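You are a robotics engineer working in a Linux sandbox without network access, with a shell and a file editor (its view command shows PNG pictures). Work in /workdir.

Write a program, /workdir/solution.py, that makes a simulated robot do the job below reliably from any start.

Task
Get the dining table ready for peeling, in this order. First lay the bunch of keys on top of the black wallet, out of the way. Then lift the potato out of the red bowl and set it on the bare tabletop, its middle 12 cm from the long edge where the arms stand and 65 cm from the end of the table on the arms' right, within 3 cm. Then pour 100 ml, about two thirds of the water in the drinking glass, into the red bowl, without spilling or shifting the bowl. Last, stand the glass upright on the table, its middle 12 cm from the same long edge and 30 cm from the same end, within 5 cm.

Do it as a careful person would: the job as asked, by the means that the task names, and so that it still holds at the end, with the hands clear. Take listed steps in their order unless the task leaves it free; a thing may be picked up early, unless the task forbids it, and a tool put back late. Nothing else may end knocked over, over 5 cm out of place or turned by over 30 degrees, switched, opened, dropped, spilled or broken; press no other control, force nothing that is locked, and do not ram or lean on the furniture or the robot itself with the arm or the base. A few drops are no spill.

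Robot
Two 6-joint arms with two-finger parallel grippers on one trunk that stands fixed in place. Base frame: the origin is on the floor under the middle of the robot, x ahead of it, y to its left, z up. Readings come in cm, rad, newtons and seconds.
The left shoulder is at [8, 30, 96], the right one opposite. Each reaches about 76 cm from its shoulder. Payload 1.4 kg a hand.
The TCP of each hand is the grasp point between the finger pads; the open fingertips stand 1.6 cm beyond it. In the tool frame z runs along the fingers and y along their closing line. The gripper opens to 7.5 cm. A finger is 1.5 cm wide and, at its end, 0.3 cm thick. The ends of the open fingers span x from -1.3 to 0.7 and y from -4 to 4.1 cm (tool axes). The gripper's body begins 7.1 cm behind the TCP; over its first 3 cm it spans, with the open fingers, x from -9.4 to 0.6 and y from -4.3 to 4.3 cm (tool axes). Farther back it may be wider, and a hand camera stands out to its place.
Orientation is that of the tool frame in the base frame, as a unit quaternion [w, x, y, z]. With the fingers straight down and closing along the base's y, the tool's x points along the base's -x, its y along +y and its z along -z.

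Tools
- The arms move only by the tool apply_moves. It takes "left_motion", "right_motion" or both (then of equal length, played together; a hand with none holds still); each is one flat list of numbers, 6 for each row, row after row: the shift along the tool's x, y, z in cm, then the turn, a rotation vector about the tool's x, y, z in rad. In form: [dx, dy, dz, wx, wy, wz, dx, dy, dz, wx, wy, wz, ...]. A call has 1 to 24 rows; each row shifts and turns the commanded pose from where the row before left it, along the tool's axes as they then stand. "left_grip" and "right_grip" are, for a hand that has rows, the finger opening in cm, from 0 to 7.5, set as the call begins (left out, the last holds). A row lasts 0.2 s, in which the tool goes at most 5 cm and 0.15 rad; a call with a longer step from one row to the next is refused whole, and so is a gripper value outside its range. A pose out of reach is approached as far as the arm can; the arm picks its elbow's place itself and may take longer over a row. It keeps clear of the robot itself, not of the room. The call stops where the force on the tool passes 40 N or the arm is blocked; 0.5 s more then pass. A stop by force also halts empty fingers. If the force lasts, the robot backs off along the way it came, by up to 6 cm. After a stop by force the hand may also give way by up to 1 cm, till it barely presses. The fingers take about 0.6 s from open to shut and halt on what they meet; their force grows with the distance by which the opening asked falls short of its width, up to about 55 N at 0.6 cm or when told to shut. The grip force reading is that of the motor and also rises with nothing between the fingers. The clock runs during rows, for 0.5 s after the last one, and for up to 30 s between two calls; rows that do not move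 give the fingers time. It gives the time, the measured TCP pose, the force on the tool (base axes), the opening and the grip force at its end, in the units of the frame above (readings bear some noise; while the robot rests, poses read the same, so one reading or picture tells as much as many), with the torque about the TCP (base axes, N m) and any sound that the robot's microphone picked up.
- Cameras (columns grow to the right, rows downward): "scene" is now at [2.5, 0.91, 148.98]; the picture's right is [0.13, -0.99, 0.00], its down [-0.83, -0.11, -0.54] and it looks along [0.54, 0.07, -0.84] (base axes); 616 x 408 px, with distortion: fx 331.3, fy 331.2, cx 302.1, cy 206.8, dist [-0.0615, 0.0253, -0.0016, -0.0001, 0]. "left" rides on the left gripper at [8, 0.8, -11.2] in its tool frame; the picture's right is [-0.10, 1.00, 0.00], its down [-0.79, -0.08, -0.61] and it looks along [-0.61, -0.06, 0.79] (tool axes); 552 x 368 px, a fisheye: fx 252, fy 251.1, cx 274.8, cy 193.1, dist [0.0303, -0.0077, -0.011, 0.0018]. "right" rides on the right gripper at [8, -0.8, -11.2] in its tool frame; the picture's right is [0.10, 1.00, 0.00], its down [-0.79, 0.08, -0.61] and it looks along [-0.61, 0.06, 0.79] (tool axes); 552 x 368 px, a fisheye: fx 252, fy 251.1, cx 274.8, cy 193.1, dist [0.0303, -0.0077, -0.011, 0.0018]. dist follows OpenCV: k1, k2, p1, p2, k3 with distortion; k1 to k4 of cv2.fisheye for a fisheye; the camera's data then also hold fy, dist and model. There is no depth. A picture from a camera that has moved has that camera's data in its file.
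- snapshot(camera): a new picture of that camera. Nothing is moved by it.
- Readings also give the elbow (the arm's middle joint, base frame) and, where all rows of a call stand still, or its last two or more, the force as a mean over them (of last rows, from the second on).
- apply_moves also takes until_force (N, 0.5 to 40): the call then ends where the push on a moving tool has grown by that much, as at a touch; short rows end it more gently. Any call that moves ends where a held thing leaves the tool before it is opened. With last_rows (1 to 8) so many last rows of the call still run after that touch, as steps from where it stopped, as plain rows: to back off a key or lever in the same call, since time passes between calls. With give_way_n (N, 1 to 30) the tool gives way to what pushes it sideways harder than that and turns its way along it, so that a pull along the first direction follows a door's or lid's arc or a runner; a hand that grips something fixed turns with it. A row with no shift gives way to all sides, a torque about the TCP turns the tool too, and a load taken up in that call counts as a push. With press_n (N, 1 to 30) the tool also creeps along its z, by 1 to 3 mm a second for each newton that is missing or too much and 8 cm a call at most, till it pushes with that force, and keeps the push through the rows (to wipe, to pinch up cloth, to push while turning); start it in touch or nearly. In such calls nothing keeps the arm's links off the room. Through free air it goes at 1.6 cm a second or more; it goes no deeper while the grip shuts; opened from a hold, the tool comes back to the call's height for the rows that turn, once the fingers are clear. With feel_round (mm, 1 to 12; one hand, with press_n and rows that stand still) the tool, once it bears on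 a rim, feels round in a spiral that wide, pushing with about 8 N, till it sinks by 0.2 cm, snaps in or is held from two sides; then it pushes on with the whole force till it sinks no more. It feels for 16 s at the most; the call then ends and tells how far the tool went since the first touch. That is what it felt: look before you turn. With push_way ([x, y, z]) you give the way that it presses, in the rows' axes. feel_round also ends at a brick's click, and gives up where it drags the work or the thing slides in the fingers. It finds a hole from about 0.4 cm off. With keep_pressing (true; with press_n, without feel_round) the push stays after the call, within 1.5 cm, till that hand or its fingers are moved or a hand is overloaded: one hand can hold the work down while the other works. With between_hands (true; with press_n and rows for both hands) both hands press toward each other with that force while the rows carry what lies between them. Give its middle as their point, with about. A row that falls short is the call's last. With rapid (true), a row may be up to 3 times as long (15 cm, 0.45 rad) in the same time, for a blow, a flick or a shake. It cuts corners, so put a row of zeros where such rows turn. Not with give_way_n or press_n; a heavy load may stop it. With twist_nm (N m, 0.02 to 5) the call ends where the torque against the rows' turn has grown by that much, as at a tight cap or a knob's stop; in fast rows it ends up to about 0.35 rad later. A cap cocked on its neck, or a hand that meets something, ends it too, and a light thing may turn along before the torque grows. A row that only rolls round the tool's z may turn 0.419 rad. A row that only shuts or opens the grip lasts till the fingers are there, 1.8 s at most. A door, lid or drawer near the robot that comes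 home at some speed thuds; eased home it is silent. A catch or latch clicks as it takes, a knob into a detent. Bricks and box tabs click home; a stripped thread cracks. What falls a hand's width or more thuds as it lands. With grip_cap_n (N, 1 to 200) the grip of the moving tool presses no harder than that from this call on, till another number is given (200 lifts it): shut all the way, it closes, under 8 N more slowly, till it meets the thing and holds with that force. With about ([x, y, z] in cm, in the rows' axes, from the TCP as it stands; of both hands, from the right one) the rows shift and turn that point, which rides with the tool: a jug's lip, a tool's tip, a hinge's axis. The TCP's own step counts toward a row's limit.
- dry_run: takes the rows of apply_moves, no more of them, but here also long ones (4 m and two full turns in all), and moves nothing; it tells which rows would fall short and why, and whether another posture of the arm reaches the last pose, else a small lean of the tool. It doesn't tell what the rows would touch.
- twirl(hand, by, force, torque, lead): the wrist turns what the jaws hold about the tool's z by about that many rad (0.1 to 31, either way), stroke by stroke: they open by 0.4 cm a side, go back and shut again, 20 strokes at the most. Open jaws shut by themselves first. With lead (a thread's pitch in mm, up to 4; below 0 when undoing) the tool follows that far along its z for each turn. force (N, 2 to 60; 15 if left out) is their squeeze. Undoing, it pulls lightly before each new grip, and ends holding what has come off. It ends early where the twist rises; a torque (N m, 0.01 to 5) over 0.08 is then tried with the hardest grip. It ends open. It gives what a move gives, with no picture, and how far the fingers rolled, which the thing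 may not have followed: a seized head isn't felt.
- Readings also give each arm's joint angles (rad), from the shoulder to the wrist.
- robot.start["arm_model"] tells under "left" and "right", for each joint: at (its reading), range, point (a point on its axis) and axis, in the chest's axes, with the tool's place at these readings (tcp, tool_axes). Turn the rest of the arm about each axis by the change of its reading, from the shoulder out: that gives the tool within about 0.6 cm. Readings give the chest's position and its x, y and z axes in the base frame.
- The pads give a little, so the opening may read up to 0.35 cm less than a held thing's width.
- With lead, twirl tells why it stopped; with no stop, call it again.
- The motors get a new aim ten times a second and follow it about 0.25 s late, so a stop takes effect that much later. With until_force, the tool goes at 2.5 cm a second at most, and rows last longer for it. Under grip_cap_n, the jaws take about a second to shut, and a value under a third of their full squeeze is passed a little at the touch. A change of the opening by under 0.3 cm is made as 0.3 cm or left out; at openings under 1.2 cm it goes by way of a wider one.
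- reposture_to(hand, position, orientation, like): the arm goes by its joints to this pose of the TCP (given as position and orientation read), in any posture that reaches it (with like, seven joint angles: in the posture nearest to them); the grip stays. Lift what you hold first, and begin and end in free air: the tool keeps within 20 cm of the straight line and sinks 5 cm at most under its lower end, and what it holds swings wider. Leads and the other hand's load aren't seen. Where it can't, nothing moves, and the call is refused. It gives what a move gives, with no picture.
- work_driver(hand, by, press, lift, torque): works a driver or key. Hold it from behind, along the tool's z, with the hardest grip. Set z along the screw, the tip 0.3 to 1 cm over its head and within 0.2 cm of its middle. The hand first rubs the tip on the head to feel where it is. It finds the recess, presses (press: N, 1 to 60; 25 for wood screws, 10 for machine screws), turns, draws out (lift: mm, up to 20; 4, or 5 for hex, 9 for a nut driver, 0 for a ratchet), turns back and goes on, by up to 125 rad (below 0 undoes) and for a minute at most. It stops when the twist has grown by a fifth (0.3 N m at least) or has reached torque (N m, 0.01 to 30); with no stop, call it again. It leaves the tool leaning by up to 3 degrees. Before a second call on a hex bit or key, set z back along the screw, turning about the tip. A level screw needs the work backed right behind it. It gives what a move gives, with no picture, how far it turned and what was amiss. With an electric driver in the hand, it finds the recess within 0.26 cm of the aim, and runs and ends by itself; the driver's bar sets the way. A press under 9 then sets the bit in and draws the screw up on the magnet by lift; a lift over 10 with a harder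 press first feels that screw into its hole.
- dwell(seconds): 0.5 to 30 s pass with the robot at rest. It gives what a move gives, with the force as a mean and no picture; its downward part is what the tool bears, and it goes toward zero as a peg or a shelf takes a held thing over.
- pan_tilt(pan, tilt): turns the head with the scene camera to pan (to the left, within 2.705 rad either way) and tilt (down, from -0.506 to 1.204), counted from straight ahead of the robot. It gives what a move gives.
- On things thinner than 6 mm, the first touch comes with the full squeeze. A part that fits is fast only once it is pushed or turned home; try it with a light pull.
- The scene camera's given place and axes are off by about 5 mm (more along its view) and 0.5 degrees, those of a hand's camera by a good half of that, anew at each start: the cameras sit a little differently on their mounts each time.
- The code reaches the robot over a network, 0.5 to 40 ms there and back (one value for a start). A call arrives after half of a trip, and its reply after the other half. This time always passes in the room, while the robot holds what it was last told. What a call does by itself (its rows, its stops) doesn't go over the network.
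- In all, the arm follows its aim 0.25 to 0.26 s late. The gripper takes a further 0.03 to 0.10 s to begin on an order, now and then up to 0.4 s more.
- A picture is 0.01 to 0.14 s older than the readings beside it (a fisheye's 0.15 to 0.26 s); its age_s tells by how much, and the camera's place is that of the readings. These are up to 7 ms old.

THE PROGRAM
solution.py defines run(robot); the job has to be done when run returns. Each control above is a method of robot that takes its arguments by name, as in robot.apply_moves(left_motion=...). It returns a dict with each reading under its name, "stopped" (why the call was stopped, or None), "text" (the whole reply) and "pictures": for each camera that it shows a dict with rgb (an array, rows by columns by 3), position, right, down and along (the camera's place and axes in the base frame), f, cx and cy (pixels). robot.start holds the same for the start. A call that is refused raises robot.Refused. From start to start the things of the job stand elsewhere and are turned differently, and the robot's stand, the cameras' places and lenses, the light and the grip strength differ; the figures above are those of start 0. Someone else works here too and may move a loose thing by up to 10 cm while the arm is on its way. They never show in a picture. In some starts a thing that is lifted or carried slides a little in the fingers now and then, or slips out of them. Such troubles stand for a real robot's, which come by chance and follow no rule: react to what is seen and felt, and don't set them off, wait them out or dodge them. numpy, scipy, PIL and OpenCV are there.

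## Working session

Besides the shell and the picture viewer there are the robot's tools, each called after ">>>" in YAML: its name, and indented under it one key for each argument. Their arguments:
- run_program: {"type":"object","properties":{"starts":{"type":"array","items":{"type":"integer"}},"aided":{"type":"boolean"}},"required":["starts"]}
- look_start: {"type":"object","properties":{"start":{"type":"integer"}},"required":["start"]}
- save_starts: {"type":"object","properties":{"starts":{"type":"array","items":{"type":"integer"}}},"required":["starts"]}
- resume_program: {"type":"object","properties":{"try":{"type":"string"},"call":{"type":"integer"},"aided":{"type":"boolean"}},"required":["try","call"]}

Start 0 reads:
time: 0.0
left_position: [39.77, 30.26, 88.53]
left_orientation: [0.002, 0.0, 1.0, 0.003]
left_contact_force: [-0.2, 0.9, -0.5]
left_ft_torque: [0.0, -0.01, 0.0]
left_width: 7.49
left_gripper_force: 0.0
left_joint angles: [-0.005, 0.466, 0.0, 1.627, 1.045, 1.576, -0.005]
left_elbow: [19.92, 30.1, 119.61]
right_position: [39.73, -30.32, 88.42]
right_orientation: [0.001, 0.0, 1.0, -0.003]
right_contact_force: [-0.5, 0.5, 0.5]
right_ft_torque: [0.02, -0.03, 0.01]
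right_width: 7.49
right_gripper_force: 0.0
right_joint angles: [-0.005, 0.468, 0.0, 1.628, 1.044, 1.578, -0.005]
right_elbow: [19.93, -30.11, 119.61]
chest position: [0.01, -0.0, 96.0]
chest axes: [[1.0, 0.0, 0.0], [0.0, 1.0, 0.0], [0.0, 0.0, 1.0]]
head pan, tilt: [0.127, 1.0]
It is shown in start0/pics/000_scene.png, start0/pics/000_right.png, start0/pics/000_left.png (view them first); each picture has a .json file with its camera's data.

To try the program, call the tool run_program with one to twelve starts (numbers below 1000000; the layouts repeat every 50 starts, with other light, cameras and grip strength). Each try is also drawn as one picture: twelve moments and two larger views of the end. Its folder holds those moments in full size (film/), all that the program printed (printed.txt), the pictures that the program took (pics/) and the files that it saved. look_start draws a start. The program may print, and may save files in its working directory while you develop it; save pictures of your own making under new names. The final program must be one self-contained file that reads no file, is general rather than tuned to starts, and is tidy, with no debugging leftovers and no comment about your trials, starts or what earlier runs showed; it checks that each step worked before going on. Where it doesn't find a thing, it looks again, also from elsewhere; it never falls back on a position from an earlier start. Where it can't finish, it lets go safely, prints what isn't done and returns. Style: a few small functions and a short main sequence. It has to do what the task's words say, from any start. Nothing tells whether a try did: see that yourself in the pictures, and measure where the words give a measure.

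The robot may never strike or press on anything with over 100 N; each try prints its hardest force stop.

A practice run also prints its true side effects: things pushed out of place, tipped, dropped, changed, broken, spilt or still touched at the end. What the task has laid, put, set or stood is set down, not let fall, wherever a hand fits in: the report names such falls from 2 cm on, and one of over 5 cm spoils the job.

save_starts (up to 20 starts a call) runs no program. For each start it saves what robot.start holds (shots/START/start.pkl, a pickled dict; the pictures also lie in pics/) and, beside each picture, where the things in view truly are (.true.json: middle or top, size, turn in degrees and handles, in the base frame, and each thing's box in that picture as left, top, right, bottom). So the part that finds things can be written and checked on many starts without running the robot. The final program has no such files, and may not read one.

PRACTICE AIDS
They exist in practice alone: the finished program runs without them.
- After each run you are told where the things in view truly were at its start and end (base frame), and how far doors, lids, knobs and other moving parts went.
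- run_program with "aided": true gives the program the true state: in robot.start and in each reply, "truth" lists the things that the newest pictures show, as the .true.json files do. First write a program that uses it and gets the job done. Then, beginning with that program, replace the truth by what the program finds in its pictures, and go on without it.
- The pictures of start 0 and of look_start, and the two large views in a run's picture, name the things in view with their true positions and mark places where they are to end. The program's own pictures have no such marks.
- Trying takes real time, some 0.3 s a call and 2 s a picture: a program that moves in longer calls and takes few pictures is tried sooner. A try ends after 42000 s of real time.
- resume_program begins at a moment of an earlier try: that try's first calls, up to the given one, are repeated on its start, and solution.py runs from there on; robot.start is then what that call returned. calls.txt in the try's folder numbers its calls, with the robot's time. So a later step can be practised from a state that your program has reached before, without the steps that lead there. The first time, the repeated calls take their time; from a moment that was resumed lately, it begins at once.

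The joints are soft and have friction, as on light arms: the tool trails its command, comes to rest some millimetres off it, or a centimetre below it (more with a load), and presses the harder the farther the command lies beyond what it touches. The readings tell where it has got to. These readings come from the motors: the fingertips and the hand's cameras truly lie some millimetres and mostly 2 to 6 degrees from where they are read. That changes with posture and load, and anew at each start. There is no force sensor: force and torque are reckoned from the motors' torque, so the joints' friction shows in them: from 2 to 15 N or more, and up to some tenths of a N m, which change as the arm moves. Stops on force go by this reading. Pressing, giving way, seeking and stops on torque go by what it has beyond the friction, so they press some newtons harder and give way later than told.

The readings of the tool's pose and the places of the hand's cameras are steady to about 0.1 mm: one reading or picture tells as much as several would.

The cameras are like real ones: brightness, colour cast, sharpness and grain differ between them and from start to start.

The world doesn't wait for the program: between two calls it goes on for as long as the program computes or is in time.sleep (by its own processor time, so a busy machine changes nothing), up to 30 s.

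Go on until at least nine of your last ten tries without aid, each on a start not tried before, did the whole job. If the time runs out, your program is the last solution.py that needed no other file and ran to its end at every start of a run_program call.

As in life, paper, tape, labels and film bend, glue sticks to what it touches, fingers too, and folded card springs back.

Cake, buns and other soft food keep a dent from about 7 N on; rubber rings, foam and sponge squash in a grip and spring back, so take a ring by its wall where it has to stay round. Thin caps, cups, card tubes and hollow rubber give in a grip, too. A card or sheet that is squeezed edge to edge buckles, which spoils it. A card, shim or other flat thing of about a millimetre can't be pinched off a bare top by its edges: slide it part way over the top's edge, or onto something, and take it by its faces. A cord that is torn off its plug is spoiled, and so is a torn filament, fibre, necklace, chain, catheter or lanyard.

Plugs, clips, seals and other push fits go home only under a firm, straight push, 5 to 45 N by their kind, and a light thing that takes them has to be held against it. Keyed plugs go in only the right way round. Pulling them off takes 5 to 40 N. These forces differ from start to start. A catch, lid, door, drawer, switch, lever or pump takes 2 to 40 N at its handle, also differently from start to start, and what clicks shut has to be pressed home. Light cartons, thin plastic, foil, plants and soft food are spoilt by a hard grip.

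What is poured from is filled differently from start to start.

```bash
cd /workdir; ls -laR . | head -50; cat start0/pics/*.json; nproc; python3 -c "import cv2, scipy, numpy; print(cv2.__version__, scipy.__version__, numpy.__version__)"; pip list 2>/dev/null | head -80
```

```text
.:
total 16
drwxr-xr-x  4 agent agent 4096 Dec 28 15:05 .
drwxr-xr-x 22 root  root  4096 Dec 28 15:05 ..
drwxr-xr-x  2 agent agent 4096 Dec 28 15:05 pics
drwxr-xr-x  3 agent agent 4096 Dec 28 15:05 start0

./pics:
total 8
drwxr-xr-x 2 agent agent 4096 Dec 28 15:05 .
drwxr-xr-x 4 agent agent 4096 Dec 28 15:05 ..

./start0:
total 12
drwxr-xr-x 3 agent agent 4096 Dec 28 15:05 .
drwxr-xr-x 4 agent agent 4096 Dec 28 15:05 ..
drwxr-xr-x 2 agent agent 4096 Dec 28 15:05 pics

./start0/pics:
total 928
drwxr-xr-x 2 agent agent   4096 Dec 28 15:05 .
drwxr-xr-x 3 agent agent   4096 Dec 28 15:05 ..
-rw-r--r-- 1 agent agent    272 Jan  1  1970 000_left.json
-rw-r--r-- 1 agent agent 269661 Jan  1  1970 000_left.png
-rw-r--r-- 1 agent agent    273 Jan  1  1970 000_right.json
-rw-r--r-- 1 agent agent 300199 Jan  1  1970 000_right.png
-rw-r--r-- 1 agent agent    272 Jan  1  1970 000_scene.json
-rw-r--r-- 1 agent agent 353758 Jan  1  1970 000_scene.png
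{"position": [31.66, 30.95, 99.61], "right": [0.0986, 0.9951, 0.0055], "down": [0.7854, -0.0811, 0.6137], "along": [0.6111, -0.0563, -0.7895], "f": 252.0, "cx": 274.8, "cy": 193.1, "fy": 251.1, "dist": [0.0303, -0.0077, -0.011, 0.0018], "model": "fisheye", "age_s": 0.208}{"position": [31.71, -31.07, 99.58], "right": [-0.0966, 0.9953, -0.0066], "down": [0.7863, 0.0803, 0.6127], "along": [0.6103, 0.0539, -0.7903], "f": 252.0, "cx": 274.8, "cy": 193.1, "fy": 251.1, "dist": [0.0303, -0.0077, -0.011, 0.0018], "model": "fisheye", "age_s": 0.219}{"position": [2.5, 0.91, 148.98], "right": [0.1271, -0.9919, 0.0], "down": [-0.8345, -0.107, -0.5405], "along": [0.5361, 0.0687, -0.8413], "f": 331.3, "cx": 302.1, "cy": 206.8, "fy": 331.2, "dist": [-0.0615, 0.0253, -0.0016, -0.0001, 0], "model": "radial", "age_s": 0.048}2
4.12.0 1.16.1 2.3.5
```

View /workdir/start0/pics/000_scene.png

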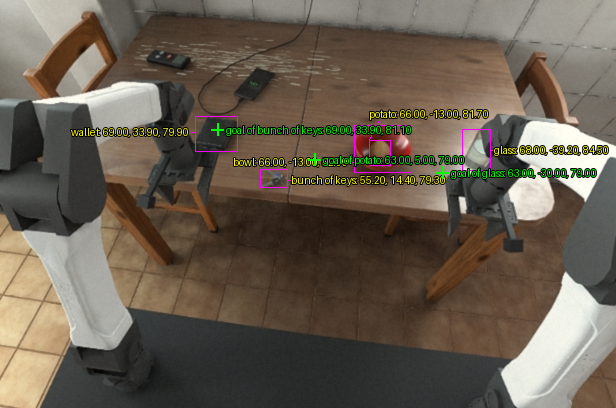

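View /workdir/start0/pics/000_right.png

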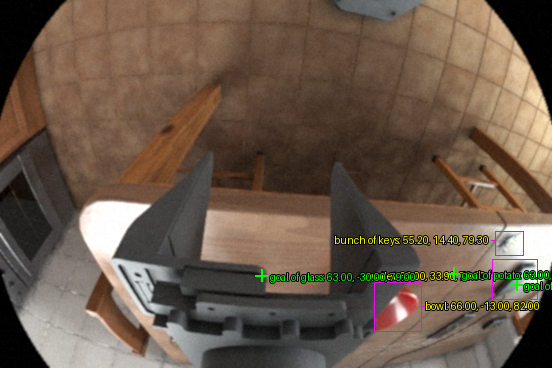

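View /workdir/start0/pics/000_left.png

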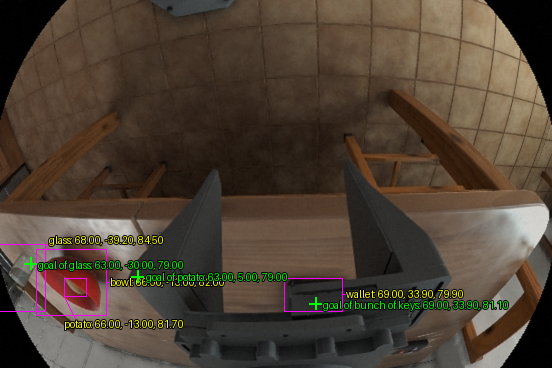

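>>> save_starts:
  starts: [0,1,2,3,4,5,6,7,8,9,10,11,12,13,14,15,16,17,18,19]

```text
shots/0: start.pkl, pics/000_scene.true.json, pics/000_right.true.json, pics/000_left.true.json
shots/1: start.pkl, pics/000_scene.true.json, pics/000_right.true.json, pics/000_left.true.json
shots/2: start.pkl, pics/000_scene.true.json, pics/000_right.true.json, pics/000_left.true.json
shots/3: start.pkl, pics/000_scene.true.json, pics/000_right.true.json, pics/000_left.true.json
shots/4: start.pkl, pics/000_scene.true.json, pics/000_right.true.json, pics/000_left.true.json
shots/5: start.pkl, pics/000_scene.true.json, pics/000_right.true.json, pics/000_left.true.json
shots/6: start.pkl, pics/000_scene.true.json, pics/000_right.true.json, pics/000_left.true.json
shots/7: start.pkl, pics/000_scene.true.json, pics/000_right.true.json, pics/000_left.true.json
shots/8: start.pkl, pics/000_scene.true.json, pics/000_right.true.json, pics/000_left.true.json
shots/9: start.pkl, pics/000_scene.true.json, pics/000_right.true.json, pics/000_left.true.json
shots/10: start.pkl, pics/000_scene.true.json, pics/000_right.true.json, pics/000_left.true.json
shots/11: start.pkl, pics/000_scene.true.json, pics/000_right.true.json, pics/000_left.true.json
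shots/12: start.pkl, pics/000_scene.true.json, pics/000_right.true.json, pics/000_left.true.json
shots/13: start.pkl, pics/000_scene.true.json, pics/000_right.true.json, pics/000_left.true.json
shots/14: start.pkl, pics/000_scene.true.json, pics/000_right.true.json, pics/000_left.true.json
shots/15: start.pkl, pics/000_scene.true.json, pics/000_right.true.json, pics/000_left.true.json
shots/16: start.pkl, pics/000_scene.true.json, pics/000_right.true.json, pics/000_left.true.json
shots/17: start.pkl, pics/000_scene.true.json, pics/000_right.true.json, pics/000_left.true.json
shots/18: start.pkl, pics/000_scene.true.json, pics/000_right.true.json, pics/000_left.true.json
shots/19: start.pkl, pics/000_scene.true.json, pics/000_right.true.json, pics/000_left.true.json
```

```bash
cd /workdir; mkdir -p dev; cat > dev/montage.py <<'E'
import sys, cv2, numpy as np
def montage(files, out, cols=3, scale=1.0, labels=None):
    ims=[cv2.imread(f) if isinstance(f,str) else f for f in files]
    h=max(i.shape[0] for i in ims); w=max(i.shape[1] for i in ims)
    rows=(len(ims)+cols-1)//cols
    M=np.zeros((rows*h,cols*w,3),np.uint8)
    for k,i in enumerate(ims):
        i=i.copy()
        if i.ndim==2: i=cv2.cvtColor(i,cv2.COLOR_GRAY2BGR)
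        lab=labels[k] if labels else (files[k][-30:] if isinstance(files[k],str) else str(k))
        cv2.putText(i,lab,(3,14),0,0.45,(0,255,255),1)
        M[k//cols*h:k//cols*h+i.shape[0],k%cols*w:k%cols*w+i.shape[1]]=i
    if scale!=1: M=cv2.resize(M,None,fx=scale,fy=scale,interpolation=cv2.INTER_AREA if scale<1 else cv2.INTER_CUBIC)
    cv2.imwrite(out,M)
if __name__=='__main__':
    montage(sys.argv[4:],sys.argv[1],int(sys.argv[2]),float(sys.argv[3]))
E
python3 dev/montage.py pics/m1.png 3 1 $(for i in 0 1 2 3 4 5 6 7 8; do echo shots/$i/pics/000_scene.png; done)
python3 dev/montage.py pics/m2.png 3 1 $(for i in 9 10 11 12 13 14 15 16 17 18 19; do echo shots/$i/pics/000_scene.png; done)
python3 -c "
import json,pickle
for s in range(20):
    d=pickle.load(open(f'shots/{s}/start.pkl','rb'))
    print(s,d['left_position'],d['right_position'],d['chest position'],d['head pan, tilt'],d['pictures']['scene']['position'],d['pictures']['scene']['f'],d['pictures']['scene']['rgb'].shape,d['pictures']['left']['f'])
    for t in json.load(open(f'shots/{s}/pics/000_scene.true.json'))['things']:
        print('   ',t['name'],t.get('centre',t.get('top')),t['size'],t['yaw'],t.get('tilt'),t.get('foot_top_z'))
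"
```

```text
0 [39.77, 30.26, 88.53] [39.73, -30.32, 88.42] [0.01, -0.0, 96.0] [0.127, 1.0] [  2.5    0.91 148.98] 331.3 (408, 616, 3) 252.0
    bunch of keys [55.2, 14.4, 79.3] [7.0, 6.4, 0.7] 88.0 0 [79.0, 79.7]
    wallet [69.0, 33.9, 79.9] [11.0, 9.2, 1.8] -4.0 0 [79.0, 80.8]
    potato [66.0, -13.0, 81.7] [8.4, 5.7, 4.4] 180.0 0 [79.5, 83.9]
    dining table [92.0, 10.0, 79.0] [76.0, 128.0] -180.0 None None
    glass [68.0, -39.2, 84.5] [6.8, 6.8, 11.0] -62.0 0 [79.0, 90.0]
    bowl [66.0, -13.0, 82.0] [15.0, 14.3, 5.9] -180.0 0 [79.0, 84.9]
1 [39.77, 30.24, 88.61] [39.35, -30.27, 88.43] [0.01, 0.0, 96.0] [0.124, 1.086] [  1.92   0.81 148.4 ] 273.3 (408, 616, 3) 252.0
    bunch of keys [65.5, 7.4, 79.3] [7.0, 6.4, 0.7] 179.0 0 [79.0, 79.7]
    wallet [51.3, 37.5, 79.9] [11.0, 9.2, 1.8] 40.0 0 [79.0, 80.8]
    potato [61.0, -13.0, 81.7] [8.4, 5.7, 4.4] 180.0 0 [79.5, 83.9]
    dining table [87.0, 10.0, 79.0] [76.0, 128.0] -180.0 None None
    glass [53.1, -31.7, 84.5] [6.8, 6.8, 11.0] 25.0 0 [79.0, 90.0]
    bowl [61.0, -13.0, 82.0] [15.0, 14.3, 5.9] -180.0 0 [79.0, 84.9]
    charging plug [79.8, 30.4, 79.4] [1.0, 0.6, 2.4] -108.0 90 [79.1, 79.7]
2 [39.8, 29.72, 88.48] [39.66, -29.92, 88.44] [0.01, 0.01, 96.0] [-0.077, 0.89] [  3.21  -0.6  149.8 ] 262.6 (408, 616, 3) 252.0
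    bunch of keys [67.7, 23.8, 79.3] [7.0, 6.4, 0.7] 73.0 0 [79.0, 79.7]
    wallet [54.6, 31.0, 79.9] [11.0, 9.2, 1.8] 49.0 0 [79.0, 80.8]
    potato [61.0, -13.0, 81.7] [8.4, 5.7, 4.4] 180.0 0 [79.5, 83.9]
    dining table [87.0, 10.0, 79.0] [76.0, 128.0] -180.0 None None
    glass [63.7, -35.4, 84.5] [6.8, 6.8, 11.0] 107.0 0 [79.0, 90.0]
    bowl [61.0, -13.0, 82.0] [15.0, 14.3, 5.9] -180.0 0 [79.0, 84.9]
    charging plug [79.8, 30.4, 79.4] [1.0, 0.6, 2.4] -108.0 90 [79.1, 79.7]
3 [39.65, 30.17, 88.48] [39.91, -30.3, 88.48] [-0.01, 0.0, 96.0] [-0.204, 0.778] [  3.64  -1.71 150.71] 326.6 (408, 616, 3) 252.0
    bunch of keys [67.5, 13.4, 79.3] [7.0, 6.4, 0.7] -12.0 0 [79.0, 79.7]
    wallet [64.9, 35.5, 79.9] [11.0, 9.2, 1.8] -107.0 0 [79.0, 80.8]
    potato [61.0, -18.0, 81.7] [8.4, 5.7, 4.4] 180.0 0 [79.5, 83.9]
    dining table [87.0, 5.0, 79.0] [76.0, 128.0] -180.0 None None
    glass [62.7, -44.4, 84.5] [6.8, 6.8, 11.0] -46.0 0 [79.0, 90.0]
    bowl [61.0, -18.0, 82.0] [15.0, 14.3, 5.9] -180.0 0 [79.0, 84.9]
    charging plug [79.8, 25.4, 79.4] [1.0, 0.6, 2.4] -108.0 90 [79.1, 79.7]
4 [39.82, 29.93, 88.55] [39.6, -30.02, 88.45] [0.0, 0.01, 95.98] [0.103, 0.949] [  2.84   0.77 149.35] 255.1 (408, 616, 3) 252.0
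    bunch of keys [49.0, 6.7, 79.3] [7.0, 6.4, 0.7] 179.0 0 [79.0, 79.7]
    wallet [56.0, 26.7, 79.9] [11.0, 9.2, 1.8] 17.0 0 [79.0, 80.8]
    potato [61.0, -18.0, 81.7] [8.4, 5.7, 4.4] 180.0 0 [79.5, 83.9]
    dining table [87.0, 5.0, 79.0] [76.0, 128.0] -180.0 None None
    glass [53.8, -43.0, 84.5] [6.8, 6.8, 11.0] -154.0 0 [79.0, 90.0]
    bowl [61.0, -18.0, 82.0] [15.0, 14.3, 5.9] -180.0 0 [79.0, 84.9]
    charging plug [79.8, 25.4, 79.4] [1.0, 0.6, 2.4] -108.0 90 [79.1, 79.7]
5 [39.78, 29.93, 88.55] [39.85, -30.07, 88.46] [0.0, 0.0, 96.0] [-0.229, 0.991] [  2.42  -1.63 149.04] 281.8 (408, 616, 3) 252.0
    bunch of keys [66.0, 9.8, 79.3] [7.0, 6.4, 0.7] -77.0 0 [79.0, 79.7]
    wallet [53.2, 14.8, 79.9] [11.0, 9.2, 1.8] -107.0 0 [79.0, 80.8]
    potato [61.0, -18.0, 81.7] [8.4, 5.7, 4.4] 180.0 0 [79.5, 83.9]
    dining table [87.0, 5.0, 79.0] [76.0, 128.0] -180.0 None None
    glass [57.0, -40.4, 84.5] [6.8, 6.8, 11.0] 1.0 0 [79.0, 90.0]
    bowl [61.0, -18.0, 82.0] [15.0, 14.3, 5.9] -180.0 0 [79.0, 84.9]
    charging plug [79.8, 25.4, 79.4] [1.0, 0.6, 2.4] -108.0 90 [79.1, 79.7]
6 [39.93, 29.96, 88.54] [39.77, -30.31, 88.43] [-0.01, 0.0, 96.01] [0.012, 1.009] [2.5000e+00 8.0000e-02 1.4892e+02] 265.1 (408, 616, 3) 252.0
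    bunch of keys [66.3, 0.8, 79.3] [7.0, 6.4, 0.7] 48.0 0 [79.0, 79.7]
    wallet [55.9, 29.2, 79.9] [11.0, 9.2, 1.8] -180.0 0 [79.0, 80.8]
    potato [61.0, -23.0, 81.7] [8.4, 5.7, 4.4] 180.0 0 [79.5, 83.9]
    dining table [87.0, 0.0, 79.0] [76.0, 128.0] -180.0 None None
    glass [55.9, -53.3, 84.5] [6.8, 6.8, 11.0] -144.0 0 [79.0, 90.0]
    bowl [61.0, -23.0, 82.0] [15.0, 14.3, 5.9] -180.0 0 [79.0, 84.9]
    charging plug [79.8, 20.4, 79.4] [1.0, 0.6, 2.4] -108.0 90 [79.1, 79.7]
7 [39.82, 29.91, 89.36] [39.93, -30.28, 88.71] [0.01, 0.01, 96.01] [-0.173, 0.895] [  3.08  -1.34 149.75] 283.8 (408, 616, 3) 252.0
    bunch of keys [51.8, 5.6, 79.3] [7.0, 6.4, 0.7] -17.0 0 [79.0, 79.7]
    wallet [53.4, 24.4, 79.9] [11.0, 9.2, 1.8] 139.0 0 [79.0, 80.8]
    potato [61.0, -18.0, 81.7] [8.4, 5.7, 4.4] 180.0 0 [79.5, 83.9]
    dining table [87.0, 5.0, 79.0] [76.0, 128.0] -180.0 None None
    glass [60.4, -51.1, 84.5] [6.8, 6.8, 11.0] 86.0 0 [79.0, 90.0]
    bowl [61.0, -18.0, 82.0] [15.0, 14.3, 5.9] -180.0 0 [79.0, 84.9]
    charging plug [79.8, 25.4, 79.4] [1.0, 0.6, 2.4] -108.0 90 [79.1, 79.7]
8 [39.71, 29.68, 88.38] [39.75, -30.32, 88.45] [0.01, -0.01, 96.01] [0.185, 0.744] [  3.83   1.58 151.  ] 284.3 (408, 616, 3) 252.0
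    bunch of keys [55.9, -3.7, 79.3] [7.0, 6.4, 0.7] 180.0 0 [79.0, 79.7]
    wallet [57.2, 33.2, 79.9] [11.0, 9.2, 1.8] 122.0 0 [79.0, 80.8]
    potato [66.0, -23.0, 81.7] [8.4, 5.7, 4.4] 180.0 0 [79.5, 83.9]
    dining table [92.0, 0.0, 79.0] [76.0, 128.0] -180.0 None None
    glass [58.6, -40.4, 84.5] [6.8, 6.8, 11.0] 177.0 0 [79.0, 90.0]
    bowl [66.0, -23.0, 82.0] [15.0, 14.3, 5.9] -180.0 0 [79.0, 84.9]
9 [39.8, 29.75, 88.52] [39.78, -30.32, 88.44] [-0.01, 0.0, 96.0] [0.192, 0.709] [  3.97   1.66 151.31] 320.8 (408, 616, 3) 252.0
    bunch of keys [62.6, 18.4, 79.3] [7.0, 6.4, 0.7] 169.0 0 [79.0, 79.7]
    wallet [56.4, 31.8, 79.9] [11.0, 9.2, 1.8] 29.0 0 [79.0, 80.8]
    potato [61.0, -13.0, 81.7] [8.4, 5.7, 4.4] 180.0 0 [79.5, 83.9]
    dining table [87.0, 10.0, 79.0] [76.0, 128.0] -180.0 None None
    glass [72.3, -38.8, 84.5] [6.8, 6.8, 11.0] -28.0 0 [79.0, 90.0]
    bowl [61.0, -13.0, 82.0] [15.0, 14.3, 5.9] -180.0 0 [79.0, 84.9]
    charging plug [79.8, 30.4, 79.4] [1.0, 0.6, 2.4] -108.0 90 [79.1, 79.7]
10 [39.74, 29.74, 88.49] [39.74, -30.25, 88.43] [-0.0, 0.0, 96.0] [-0.127, 0.944] [  2.84  -0.95 149.38] 283.6 (408, 616, 3) 252.0
    bunch of keys [48.9, 10.3, 79.3] [7.0, 6.4, 0.7] 13.0 0 [79.0, 79.7]
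    wallet [64.0, 34.7, 79.9] [11.0, 9.2, 1.8] 125.0 0 [79.0, 80.8]
    potato [61.0, -13.0, 81.7] [8.4, 5.7, 4.4] 180.0 0 [79.5, 83.9]
    dining table [87.0, 10.0, 79.0] [76.0, 128.0] -180.0 None None
    glass [66.2, -30.0, 84.5] [6.8, 6.8, 11.0] -116.0 0 [79.0, 90.0]
    bowl [61.0, -13.0, 82.0] [15.0, 14.3, 5.9] -180.0 0 [79.0, 84.9]
    charging plug [79.8, 30.4, 79.4] [1.0, 0.6, 2.4] -108.0 90 [79.1, 79.7]
11 [39.85, 30.3, 88.55] [39.79, -30.02, 88.44] [0.0, 0.0, 95.99] [-0.202, 1.005] [  2.37  -1.44 148.94] 282.0 (408, 616, 3) 252.0
    bunch of keys [63.2, 12.1, 79.3] [7.0, 6.4, 0.7] 23.0 0 [79.0, 79.7]
    wallet [61.0, 36.4, 79.9] [11.0, 9.2, 1.8] 109.0 0 [79.0, 80.8]
    potato [61.0, -13.0, 81.7] [8.4, 5.7, 4.4] 180.0 0 [79.5, 83.9]
    dining table [87.0, 10.0, 79.0] [76.0, 128.0] -180.0 None None
    glass [68.1, -40.5, 84.5] [6.8, 6.8, 11.0] -55.0 0 [79.0, 90.0]
    bowl [61.0, -13.0, 82.0] [15.0, 14.3, 5.9] -180.0 0 [79.0, 84.9]
    charging plug [79.8, 30.4, 79.4] [1.0, 0.6, 2.4] -108.0 90 [79.1, 79.7]
12 [39.98, 30.11, 89.38] [40.0, -29.82, 88.56] [0.0, 0.01, 96.0] [0.028, 0.796] [  3.73   0.24 150.56] 269.3 (408, 616, 3) 252.0
    bunch of keys [58.8, 16.9, 79.3] [7.0, 6.4, 0.7] -148.0 0 [79.0, 79.7]
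    wallet [71.1, 28.3, 79.9] [11.0, 9.2, 1.8] 84.0 0 [79.0, 80.8]
    potato [66.0, -18.0, 81.7] [8.4, 5.7, 4.4] 180.0 0 [79.5, 83.9]
    dining table [92.0, 5.0, 79.0] [76.0, 128.0] -180.0 None None
    glass [74.3, -34.9, 84.5] [6.8, 6.8, 11.0] 173.0 0 [79.0, 90.0]
    bowl [66.0, -18.0, 82.0] [15.0, 14.3, 5.9] -180.0 0 [79.0, 84.9]
13 [39.82, 30.05, 88.71] [39.45, -30.08, 88.56] [0.01, 0.01, 95.99] [-0.087, 0.702] [  4.13  -0.76 151.37] 271.3 (408, 616, 3) 252.0
    bunch of keys [63.9, 13.4, 79.3] [7.0, 6.4, 0.7] -101.0 0 [79.0, 79.7]
    wallet [60.5, 28.3, 79.9] [11.0, 9.2, 1.8] -76.0 0 [79.0, 80.8]
    potato [61.0, -18.0, 81.7] [8.4, 5.7, 4.4] 180.0 0 [79.5, 83.9]
    dining table [87.0, 5.0, 79.0] [76.0, 128.0] -180.0 None None
    glass [50.8, -46.6, 84.5] [6.8, 6.8, 11.0] 167.0 0 [79.0, 90.0]
    bowl [61.0, -18.0, 82.0] [15.0, 14.3, 5.9] -180.0 0 [79.0, 84.9]
    charging plug [79.8, 25.4, 79.4] [1.0, 0.6, 2.4] -108.0 90 [79.1, 79.7]
14 [39.77, 30.25, 88.58] [39.77, -30.05, 88.47] [0.0, -0.01, 96.0] [-0.19, 0.632] [  4.26  -1.7  151.98] 244.4 (408, 616, 3) 252.0
    bunch of keys [57.6, 0.2, 79.3] [7.0, 6.4, 0.7] 108.0 0 [79.0, 79.7]
    wallet [61.3, 20.2, 79.9] [11.0, 9.2, 1.8] 105.0 0 [79.0, 80.8]
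    potato [61.0, -18.0, 81.7] [8.4, 5.7, 4.4] 180.0 0 [79.5, 83.9]
    dining table [87.0, 5.0, 79.0] [76.0, 128.0] -180.0 None None
    glass [64.2, -31.4, 84.5] [6.8, 6.8, 11.0] -73.0 0 [79.0, 90.0]
    bowl [61.0, -18.0, 82.0] [15.0, 14.3, 5.9] -180.0 0 [79.0, 84.9]
    charging plug [79.8, 25.4, 79.4] [1.0, 0.6, 2.4] -108.0 90 [79.1, 79.7]
15 [39.65, 29.72, 88.47] [39.7, -30.29, 88.44] [-0.0, -0.0, 96.01] [0.093, 1.066] [  2.08   0.61 148.52] 302.4 (408, 616, 3) 252.0
    bunch of keys [54.1, 5.4, 79.3] [7.0, 6.4, 0.7] 168.0 0 [79.0, 79.7]
    wallet [61.5, 17.8, 79.9] [11.0, 9.2, 1.8] -53.0 0 [79.0, 80.8]
    potato [61.0, -13.0, 81.7] [8.4, 5.7, 4.4] 180.0 0 [79.5, 83.9]
    dining table [87.0, 10.0, 79.0] [76.0, 128.0] -180.0 None None
    glass [62.4, -38.3, 84.5] [6.8, 6.8, 11.0] -90.0 0 [79.0, 90.0]
    bowl [61.0, -13.0, 82.0] [15.0, 14.3, 5.9] -180.0 0 [79.0, 84.9]
    charging plug [79.8, 30.4, 79.4] [1.0, 0.6, 2.4] -108.0 90 [79.1, 79.7]
16 [39.77, 29.94, 88.59] [39.36, -30.0, 88.48] [0.01, -0.02, 96.01] [-0.098, 0.766] [  3.83  -0.82 150.81] 321.1 (408, 616, 3) 252.0
    bunch of keys [56.1, 2.2, 79.3] [7.0, 6.4, 0.7] -46.0 0 [79.0, 79.7]
    wallet [56.5, 33.3, 79.9] [11.0, 9.2, 1.8] 48.0 0 [79.0, 80.8]
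    potato [61.0, -18.0, 81.7] [8.4, 5.7, 4.4] 180.0 0 [79.5, 83.9]
    dining table [87.0, 5.0, 79.0] [76.0, 128.0] -180.0 None None
    glass [50.1, -44.4, 84.5] [6.8, 6.8, 11.0] 10.0 0 [79.0, 90.0]
    bowl [61.0, -18.0, 82.0] [15.0, 14.3, 5.9] -180.0 0 [79.0, 84.9]
    charging plug [79.8, 25.4, 79.4] [1.0, 0.6, 2.4] -108.0 90 [79.1, 79.7]
17 [39.72, 30.01, 88.45] [39.65, -30.26, 88.45] [0.01, -0.0, 95.98] [0.021, 0.712] [  4.12   0.19 151.28] 324.0 (408, 616, 3) 252.0
    bunch of keys [65.7, 2.8, 79.3] [7.0, 6.4, 0.7] -98.0 0 [79.0, 79.7]
    wallet [61.7, 24.2, 79.9] [11.0, 9.2, 1.8] 25.0 0 [79.0, 80.8]
    potato [61.0, -18.0, 81.7] [8.4, 5.7, 4.4] 180.0 0 [79.5, 83.9]
    dining table [87.0, 5.0, 79.0] [76.0, 128.0] -180.0 None None
    glass [63.6, -41.3, 84.5] [6.8, 6.8, 11.0] 59.0 0 [79.0, 90.0]
    bowl [61.0, -18.0, 82.0] [15.0, 14.3, 5.9] -180.0 0 [79.0, 84.9]
    charging plug [79.8, 25.4, 79.4] [1.0, 0.6, 2.4] -108.0 90 [79.1, 79.7]
18 [39.87, 30.18, 88.51] [39.71, -30.3, 88.47] [0.01, -0.02, 95.99] [-0.016, 0.935] [ 2.9600e+00 -1.2000e-01  1.4944e+02] 262.0 (408, 616, 3) 252.0
    bunch of keys [63.4, 15.2, 79.3] [7.0, 6.4, 0.7] -170.0 0 [79.0, 79.7]
    wallet [67.5, 31.2, 79.9] [11.0, 9.2, 1.8] 35.0 0 [79.0, 80.8]
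    potato [66.0, -23.0, 81.7] [8.4, 5.7, 4.4] 180.0 0 [79.5, 83.9]
    dining table [92.0, 0.0, 79.0] [76.0, 128.0] -180.0 None None
    glass [63.3, -55.1, 84.5] [6.8, 6.8, 11.0] 155.0 0 [79.0, 90.0]
    bowl [66.0, -23.0, 82.0] [15.0, 14.3, 5.9] -180.0 0 [79.0, 84.9]
19 [39.79, 29.72, 88.56] [39.81, -29.99, 88.41] [-0.01, -0.0, 96.01] [0.093, 0.723] [  4.03   0.8  151.18] 281.5 (408, 616, 3) 252.0
    bunch of keys [53.2, 16.7, 79.3] [7.0, 6.4, 0.7] -134.0 0 [79.0, 79.7]
    wallet [53.0, 40.7, 79.9] [11.0, 9.2, 1.8] 92.0 0 [79.0, 80.8]
    potato [61.0, -13.0, 81.7] [8.4, 5.7, 4.4] 180.0 0 [79.5, 83.9]
    dining table [87.0, 10.0, 79.0] [76.0, 128.0] -180.0 None None
    glass [54.1, -34.0, 84.5] [6.8, 6.8, 11.0] -100.0 0 [79.0, 90.0]
    bowl [61.0, -13.0, 82.0] [15.0, 14.3, 5.9] -180.0 0 [79.0, 84.9]
    charging plug [79.8, 30.4, 79.4] [1.0, 0.6, 2.4] -108.0 90 [79.1, 79.7]
```

View /workdir/pics/m1.png

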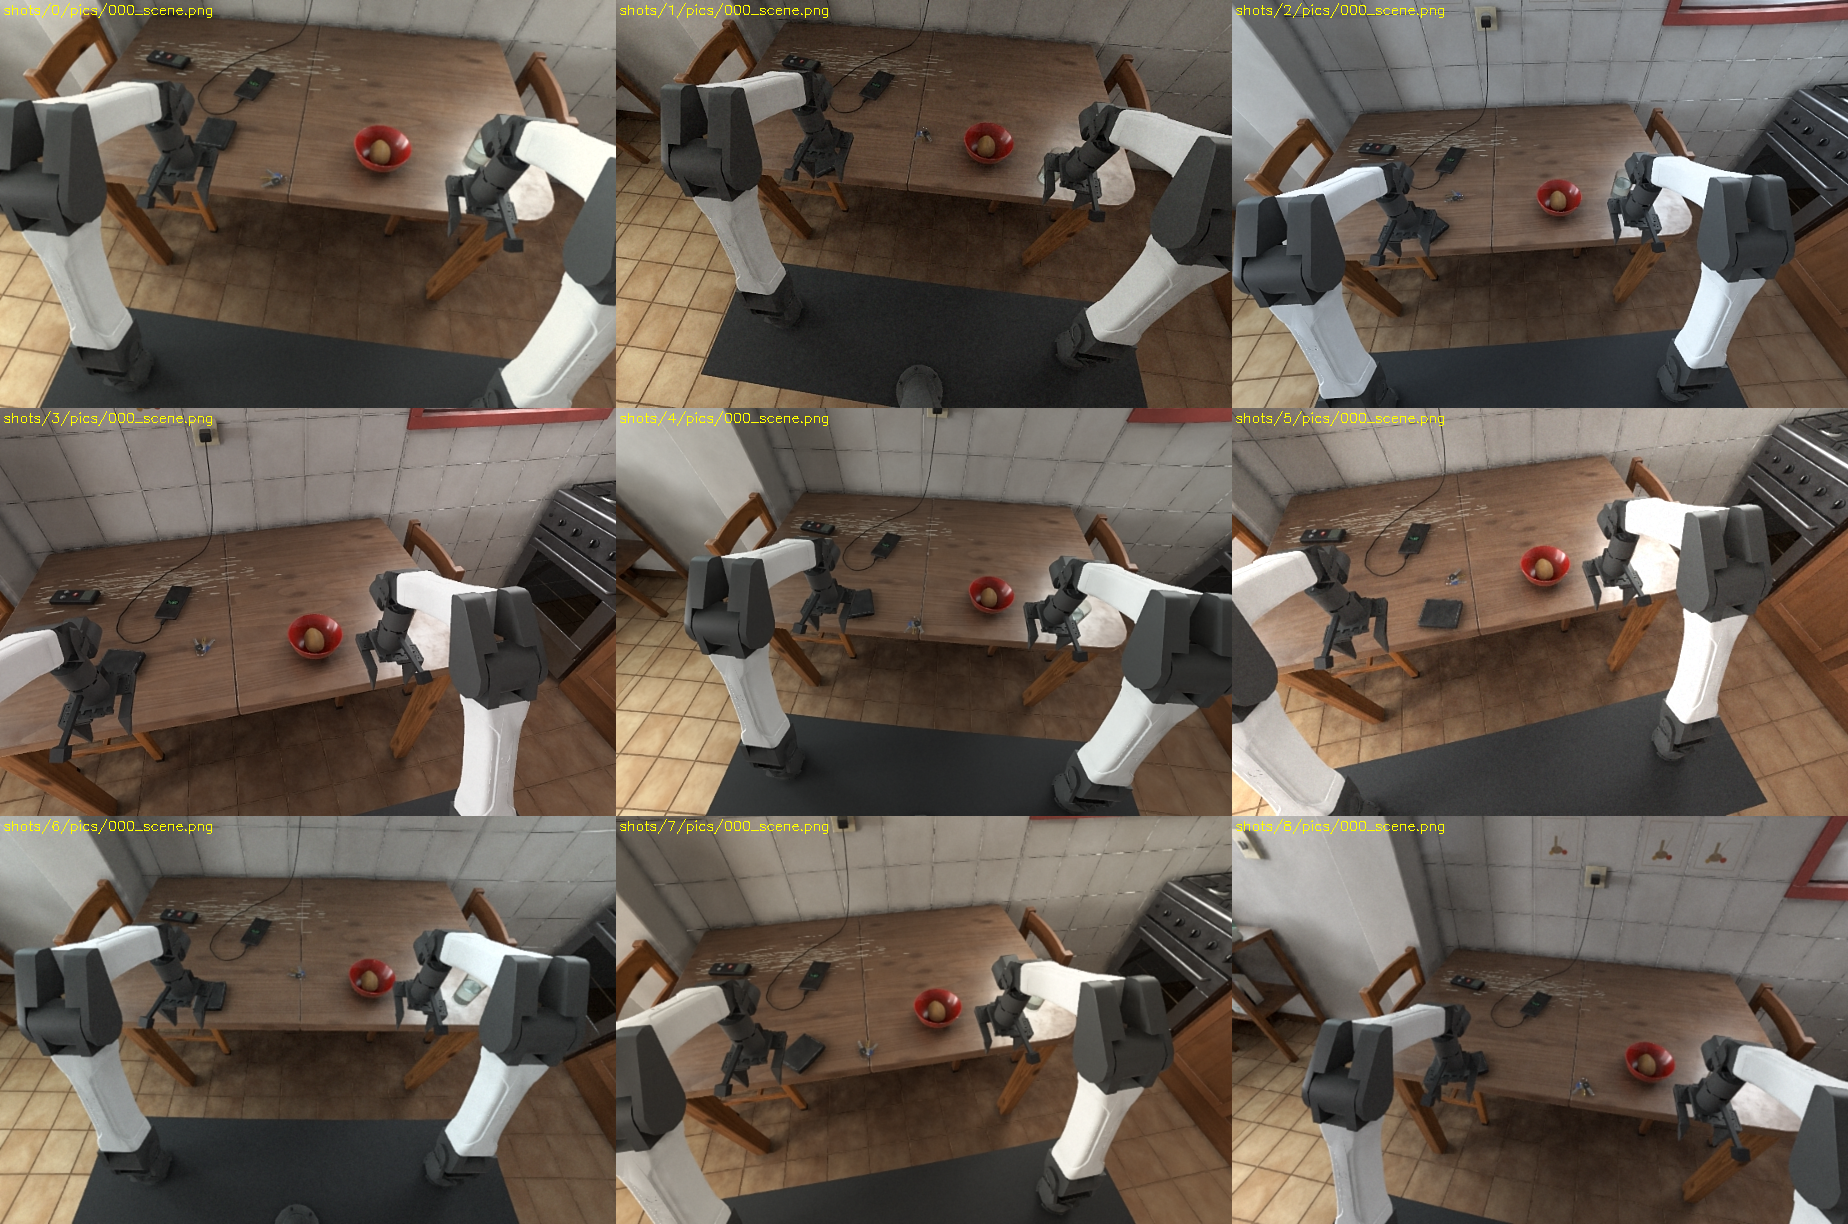

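```bash
cd /workdir; cat > dev/kin.py <<'E'
import numpy as np, pickle
from scipy.spatial.transform import Rotation as Rot
from scipy.optimize import least_squares
def fk(m,q,chest=(0,0,96.)):
    R=np.eye(3); t=np.zeros(3); pts=[]
    for a,p,d in zip(m['axis'],m['point'],np.array(q)-m['at']):
        pts.append(R@p+t+chest)
        r=Rot.from_rotvec(np.array(a)*d).as_matrix()
        t=t+R@(p-r@p); R=R@r
    return R@m['tcp']+t+chest, R@np.array(m['tool_axes']).T, np.array(pts)
def ik(m,p,R,q0=None):
    idx=[0,1,3,4,5,6]; rg=np.array(m['range'])[idx]
    q=np.array(m['at'] if q0 is None else q0,float)
    def f(x):
        q[idx]=x; P,Q,_=fk(m,q)
        return np.r_[P-p,20*Rot.from_matrix(R.T@Q).as_rotvec()]
    s=least_squares(f,np.clip(q[idx],rg[:,0]+1e-3,rg[:,1]-1e-3),bounds=(rg[:,0],rg[:,1]))
    q[idx]=s.x
    return q.copy(),np.linalg.norm(s.fun)
def tool(yaw,pitch,roll=0):
    "pitch: degrees below horizontal"
    return Rot.from_euler('z',yaw,degrees=True).as_matrix()@Rot.from_euler('y',90+pitch,degrees=True).as_matrix()@Rot.from_euler('z',roll,degrees=True).as_matrix()
if __name__=='__main__':
    np.set_printoptions(precision=2,suppress=True,linewidth=150)
    d=pickle.load(open('shots/0/start.pkl','rb')); m=d['arm_model']['right']
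    print(fk(m,d['right_joint angles'])); print(tool(0,90), Rot.from_quat(d['right_orientation'],scalar_first=True).as_matrix()*100, fk(m,d['right_joint angles'])[1]*100)
    for z in (80.5,86,92,100):
      for pitch in (90,80,70,60,45,30,15,0):
        ok=[x for x in range(20,90,2) if ik(m,[x,-30,z],tool(0,pitch))[1]<0.05]
        print(z,pitch,(min(ok)-6,max(ok)-6) if ok else None)
E
python3 dev/kin.py; python3 -c "
import cv2
ims=[]
import json
for s in range(20):
    im=cv2.imread(f'shots/{s}/pics/000_scene.png')
    for t in json.load(open(f'shots/{s}/pics/000_scene.true.json'))['things']:
        if 'keys' in t['name']:
            b=t['box']; x=(b[0]+b[2])//2;y=(b[1]+b[3])//2
            ims.append(cv2.resize(im[y-20:y+20,x-20:x+20],None,fx=6,fy=6,interpolation=cv2.INTER_CUBIC))
import sys; sys.path.append('dev'); from montage import montage
montage(ims,'pics/keys.png',5)
"
```

```text
(array([ 39.75, -30.31,  88.43]), array([[-1.  , -0.  ,  0.  ],
       [-0.  ,  1.  , -0.01],
       [-0.  , -0.01, -1.  ]]), array([[  6.  , -30.  ,  91.91],
       [  8.  , -30.01,  96.  ],
       [  8.  , -30.01,  96.  ],
       [ 19.91, -30.06, 119.57],
       [ 44.11, -30.19, 112.47],
       [ 48.08, -30.21, 105.08],
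       [ 44.13, -30.21, 101.54]]))
[[-1.  0.  0.]
 [ 0.  1.  0.]
 [-0.  0. -1.]] [[-100.     0.     0.2]
 [  -0.   100.    -0.6]
 [  -0.2   -0.6 -100. ]] [[-100.     -0.01    0.16]
 [  -0.01  100.     -0.73]
 [  -0.16   -0.73 -100.  ]]
80.5 90 (14, 48)
80.5 80 (14, 52)
80.5 70 (14, 56)
80.5 60 (16, 60)
80.5 45 (24, 66)
80.5 30 (30, 72)
80.5 15 (42, 74)
80.5 0 (56, 76)
86 90 (14, 46)
86 80 (14, 50)
86 70 (14, 54)
86 60 (14, 60)
86 45 (14, 66)
86 30 (28, 70)
86 15 (34, 74)
86 0 (52, 76)
92 90 (14, 44)
92 80 (14, 48)
92 70 (14, 52)
92 60 (14, 58)
92 45 (14, 64)
92 30 (18, 70)
92 15 (30, 74)
92 0 (42, 76)
100 90 (14, 34)
100 80 (14, 42)
100 70 (14, 48)
100 60 (14, 54)
100 45 (14, 60)
100 30 (14, 68)
100 15 (20, 72)
100 0 (24, 76)
```

View /workdir/pics/keys.png

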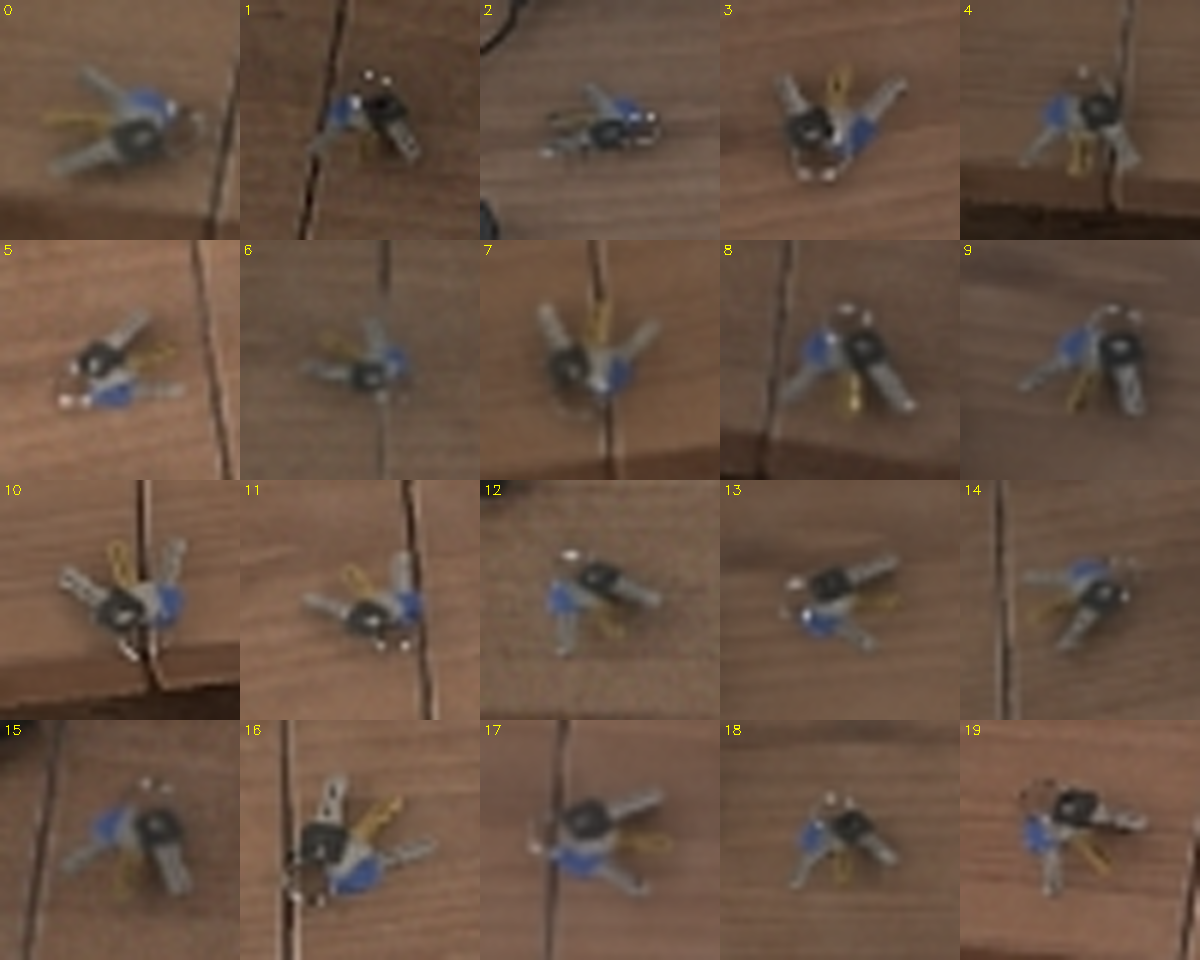

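>>> look_start:
  start: 6

```text
time: 0.0
left_position: [39.93, 29.96, 88.54]
left_orientation: [0.005, 0.004, 1.0, 0.003]
left_contact_force: [0.6, 0.0, 0.0]
left_ft_torque: [0.03, 0.01, -0.03]
left_width: 7.51
left_gripper_force: 0.1
left_joint angles: [0.005, 0.466, 0.0, 1.627, 1.04, 1.578, -0.003]
left_elbow: [19.91, 29.92, 119.59]
right_position: [39.77, -30.31, 88.43]
right_orientation: [0.001, -0.001, 1.0, -0.003]
right_contact_force: [0.5, 0.6, -0.1]
right_ft_torque: [-0.03, -0.02, 0.01]
right_width: 7.51
right_gripper_force: 0.0
right_joint angles: [-0.005, 0.468, 0.0, 1.628, 1.044, 1.578, -0.007]
right_elbow: [19.9, -30.1, 119.61]
chest position: [-0.01, 0.0, 96.01]
chest axes: [[1.0, 0.0, 0.0], [0.0, 1.0, 0.0], [0.0, 0.0, 1.0]]
head pan, tilt: [0.012, 1.009]
pictures: runs/002_start6/pics/000_scene.png, runs/002_start6/pics/000_right.png, runs/002_start6/pics/000_left.png
```

View /workdir/runs/002_start6/pics/000_scene.png

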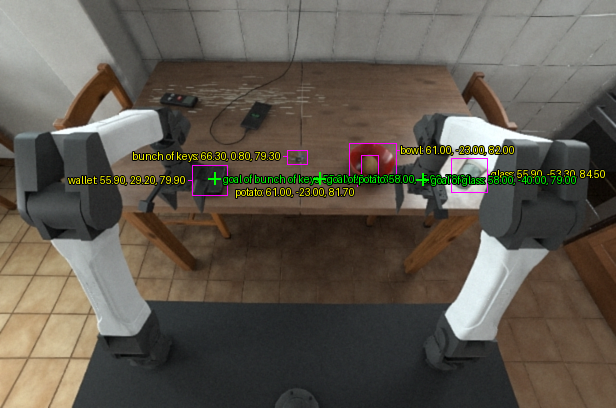

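```bash
cd /workdir; cat > dev/lib0.py <<'E'
import numpy as np, cv2, pickle, time
from scipy.spatial.transform import Rotation as Rot
from scipy.optimize import least_squares
np.set_printoptions(precision=2,suppress=True,linewidth=170)
def tool(yaw,pitch,roll=0):
    return Rot.from_euler('ZYZ',[yaw,90+pitch,roll],degrees=True).as_matrix()
class Rec:
    def __init__(s,robot):
        s.r=robot; s.log=[('start',{},robot.start)]; s.start=robot.start; s.Refused=robot.Refused; s.last=robot.start
    def __getattr__(s,n):
        def f(**k):
            o=getattr(s.r,n)(**k); s.log.append((n,k,o))
            if 'left_position' in o: s.last=o
            return o
        return f
    def save(s): pickle.dump(s.log,open('log.pkl','wb'))
class Arm:
    def __init__(s,robot,side):
        s.robot=robot; s.side=side; s.m=robot.start['arm_model'][side]; s.chest=np.array(robot.start['chest position'])
        s.base=np.array(s.m['point'][0])+s.chest
    def get(s,k): return np.array(s.robot.last[s.side+'_'+k])
    def pose(s): return s.get('position'),Rot.from_quat(s.get('orientation'),scalar_first=True).as_matrix()
    def fk(s,q):
        m=s.m; R=np.eye(3); t=np.zeros(3)
        rs=Rot.from_rotvec(np.array(m['axis'])*(np.array(q)-m['at'])[:,None]).as_matrix()
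        for r,p in zip(rs,np.array(m['point'])):
            t=t+R@(p-r@p); R=R@r
        return R@m['tcp']+t+s.chest, R@np.array(m['tool_axes']).T
    def ik(s,p,R,q0=None):
        idx=[0,1,3,4,5,6]; rg=np.array(s.m['range'])[idx]
        q=np.array(s.m['at'] if q0 is None else q0,float)
        def f(x):
            q[idx]=x; P,Q=s.fk(q)
            return np.r_[P-p,20*Rot.from_matrix(R.T@Q).as_rotvec()]
        o=least_squares(f,np.clip(q[idx],rg[:,0]+1e-3,rg[:,1]-1e-3),bounds=(rg[:,0],rg[:,1]))
        q[idx]=o.x
        return q.copy(),np.linalg.norm(o.fun)
    def rows(s,poses):
        out=[]
        for (p0,R0),(p1,R1) in zip(poses,poses[1:]):
            out.append(np.r_[R0.T@(p1-p0),Rot.from_matrix(R0.T@R1).as_rotvec()])
        return np.array(out)
    def play(s,rows,grip=None,**k):
        for i in range(0,len(rows),24):
            a={s.side+'_motion':[float(v) for v in np.ravel(rows[i:i+24])]}
            if grip is not None: a[s.side+'_grip']=grip
            o=s.robot.apply_moves(**a,**k)
            if o['stopped']: print('STOP',o['stopped']); break
        return o
    def joint(s,q,**k):
        q0=s.get('joint angles'); n=2
        while True:
            u=np.linspace(0,1,n+1); u=u*u*(3-2*u)
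            r=s.rows([s.fk(q0+(q-q0)*a) for a in u])
            if np.linalg.norm(r[:,:3],axis=1).max()<4.5 and np.linalg.norm(r[:,3:],axis=1).max()<.14: break
            n+=1
        return s.play(r,**k)
    def line(s,p,R,step=3,turn=.1,**k):
        p0,R0=s.pose(); w=Rot.from_matrix(R0.T@R).as_rotvec(); p=np.array(p,float)
        n=int(max(np.linalg.norm(p-p0)/step,np.linalg.norm(w)/turn))+1
        o=s.play(s.rows([(p0+(p-p0)*a,R0@Rot.from_rotvec(w*a).as_matrix()) for a in np.linspace(0,1,n+1)]),**k)
        s.err(p,R); return o
    def err(s,p,R):
        P,Q=s.pose(); print(len(s.robot.log)-1,s.side,'t',s.robot.last['time'],'at',P,'err',P-p,np.degrees(Rot.from_matrix(Q@R.T).as_rotvec()),'F',s.get('contact_force'),'w',s.get('width'),s.get('gripper_force'),'q',s.get('joint angles'))
    def goto(s,p,R,**k):
        q,e=s.ik(p,R)
        if e>.1: print('IK',e)
        o=s.joint(q,**k); s.err(p,R); return o
    def bearing(s,p): return np.degrees(np.arctan2(p[1]-s.base[1],p[0]-s.base[0]))
E
cat > dev/e1.py <<'E'
def run(robot):
    robot=Rec(robot)
    try: main(robot)
    finally: robot.save()
def main(robot):
    print(robot.start['truth'])
    tr=robot.start['truth']
    T={t['name']:t for t in (tr['things'] if isinstance(tr,dict) else tr)}
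    L,R=Arm(robot,'left'),Arm(robot,'right')
    for i in range(2):
        o=L.play(np.zeros((2,6))); print(o['left_position'],o['time'],list(o['pictures']))
    print(o['text'])
    for a in (L,R):
        a.joint(np.array([-1.2,.1,0,1.5,.9,1.57,0])); print(a.pose()[0])
    o=robot.pan_tilt(pan=0,tilt=.85); print(list(o['pictures']))
    o=robot.snapshot(camera='scene'); print(o.keys(),o['text'])
    k=np.array(T['bunch of keys']['centre'])
    for h in (12,5):
        L.goto(k+[0,0,h],tool(L.bearing(k),55))
        L.line(k+[0,0,h],tool(L.bearing(k),55))
        robot.snapshot(camera='left')
    robot.snapshot(camera='scene')
    L.line(k+[0,0,15],tool(L.bearing(k),55))
    L.joint(np.array([-1.2,.1,0,1.5,.9,1.57,0]))
    k=np.array(T['potato']['centre'])
    R.goto([35,-30,105],tool(0,50))
    R.goto(k+[-4,0,16],tool(R.bearing(k),45))
    robot.snapshot(camera='right')
    R.goto([45,-30,100],tool(0,40))
    k=np.array(T['glass']['centre'])
    for pitch,d in ((45,12),(30,12),(20,10),(20,6)):
        Q=tool(R.bearing(k),pitch)
        R.line(k-Q[:,2]*d,Q); R.line(k-Q[:,2]*d,Q)
        robot.snapshot(camera='right')
    robot.snapshot(camera='scene')
E
cat dev/lib0.py dev/e1.py > solution.py
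```

```text
(no output)
```

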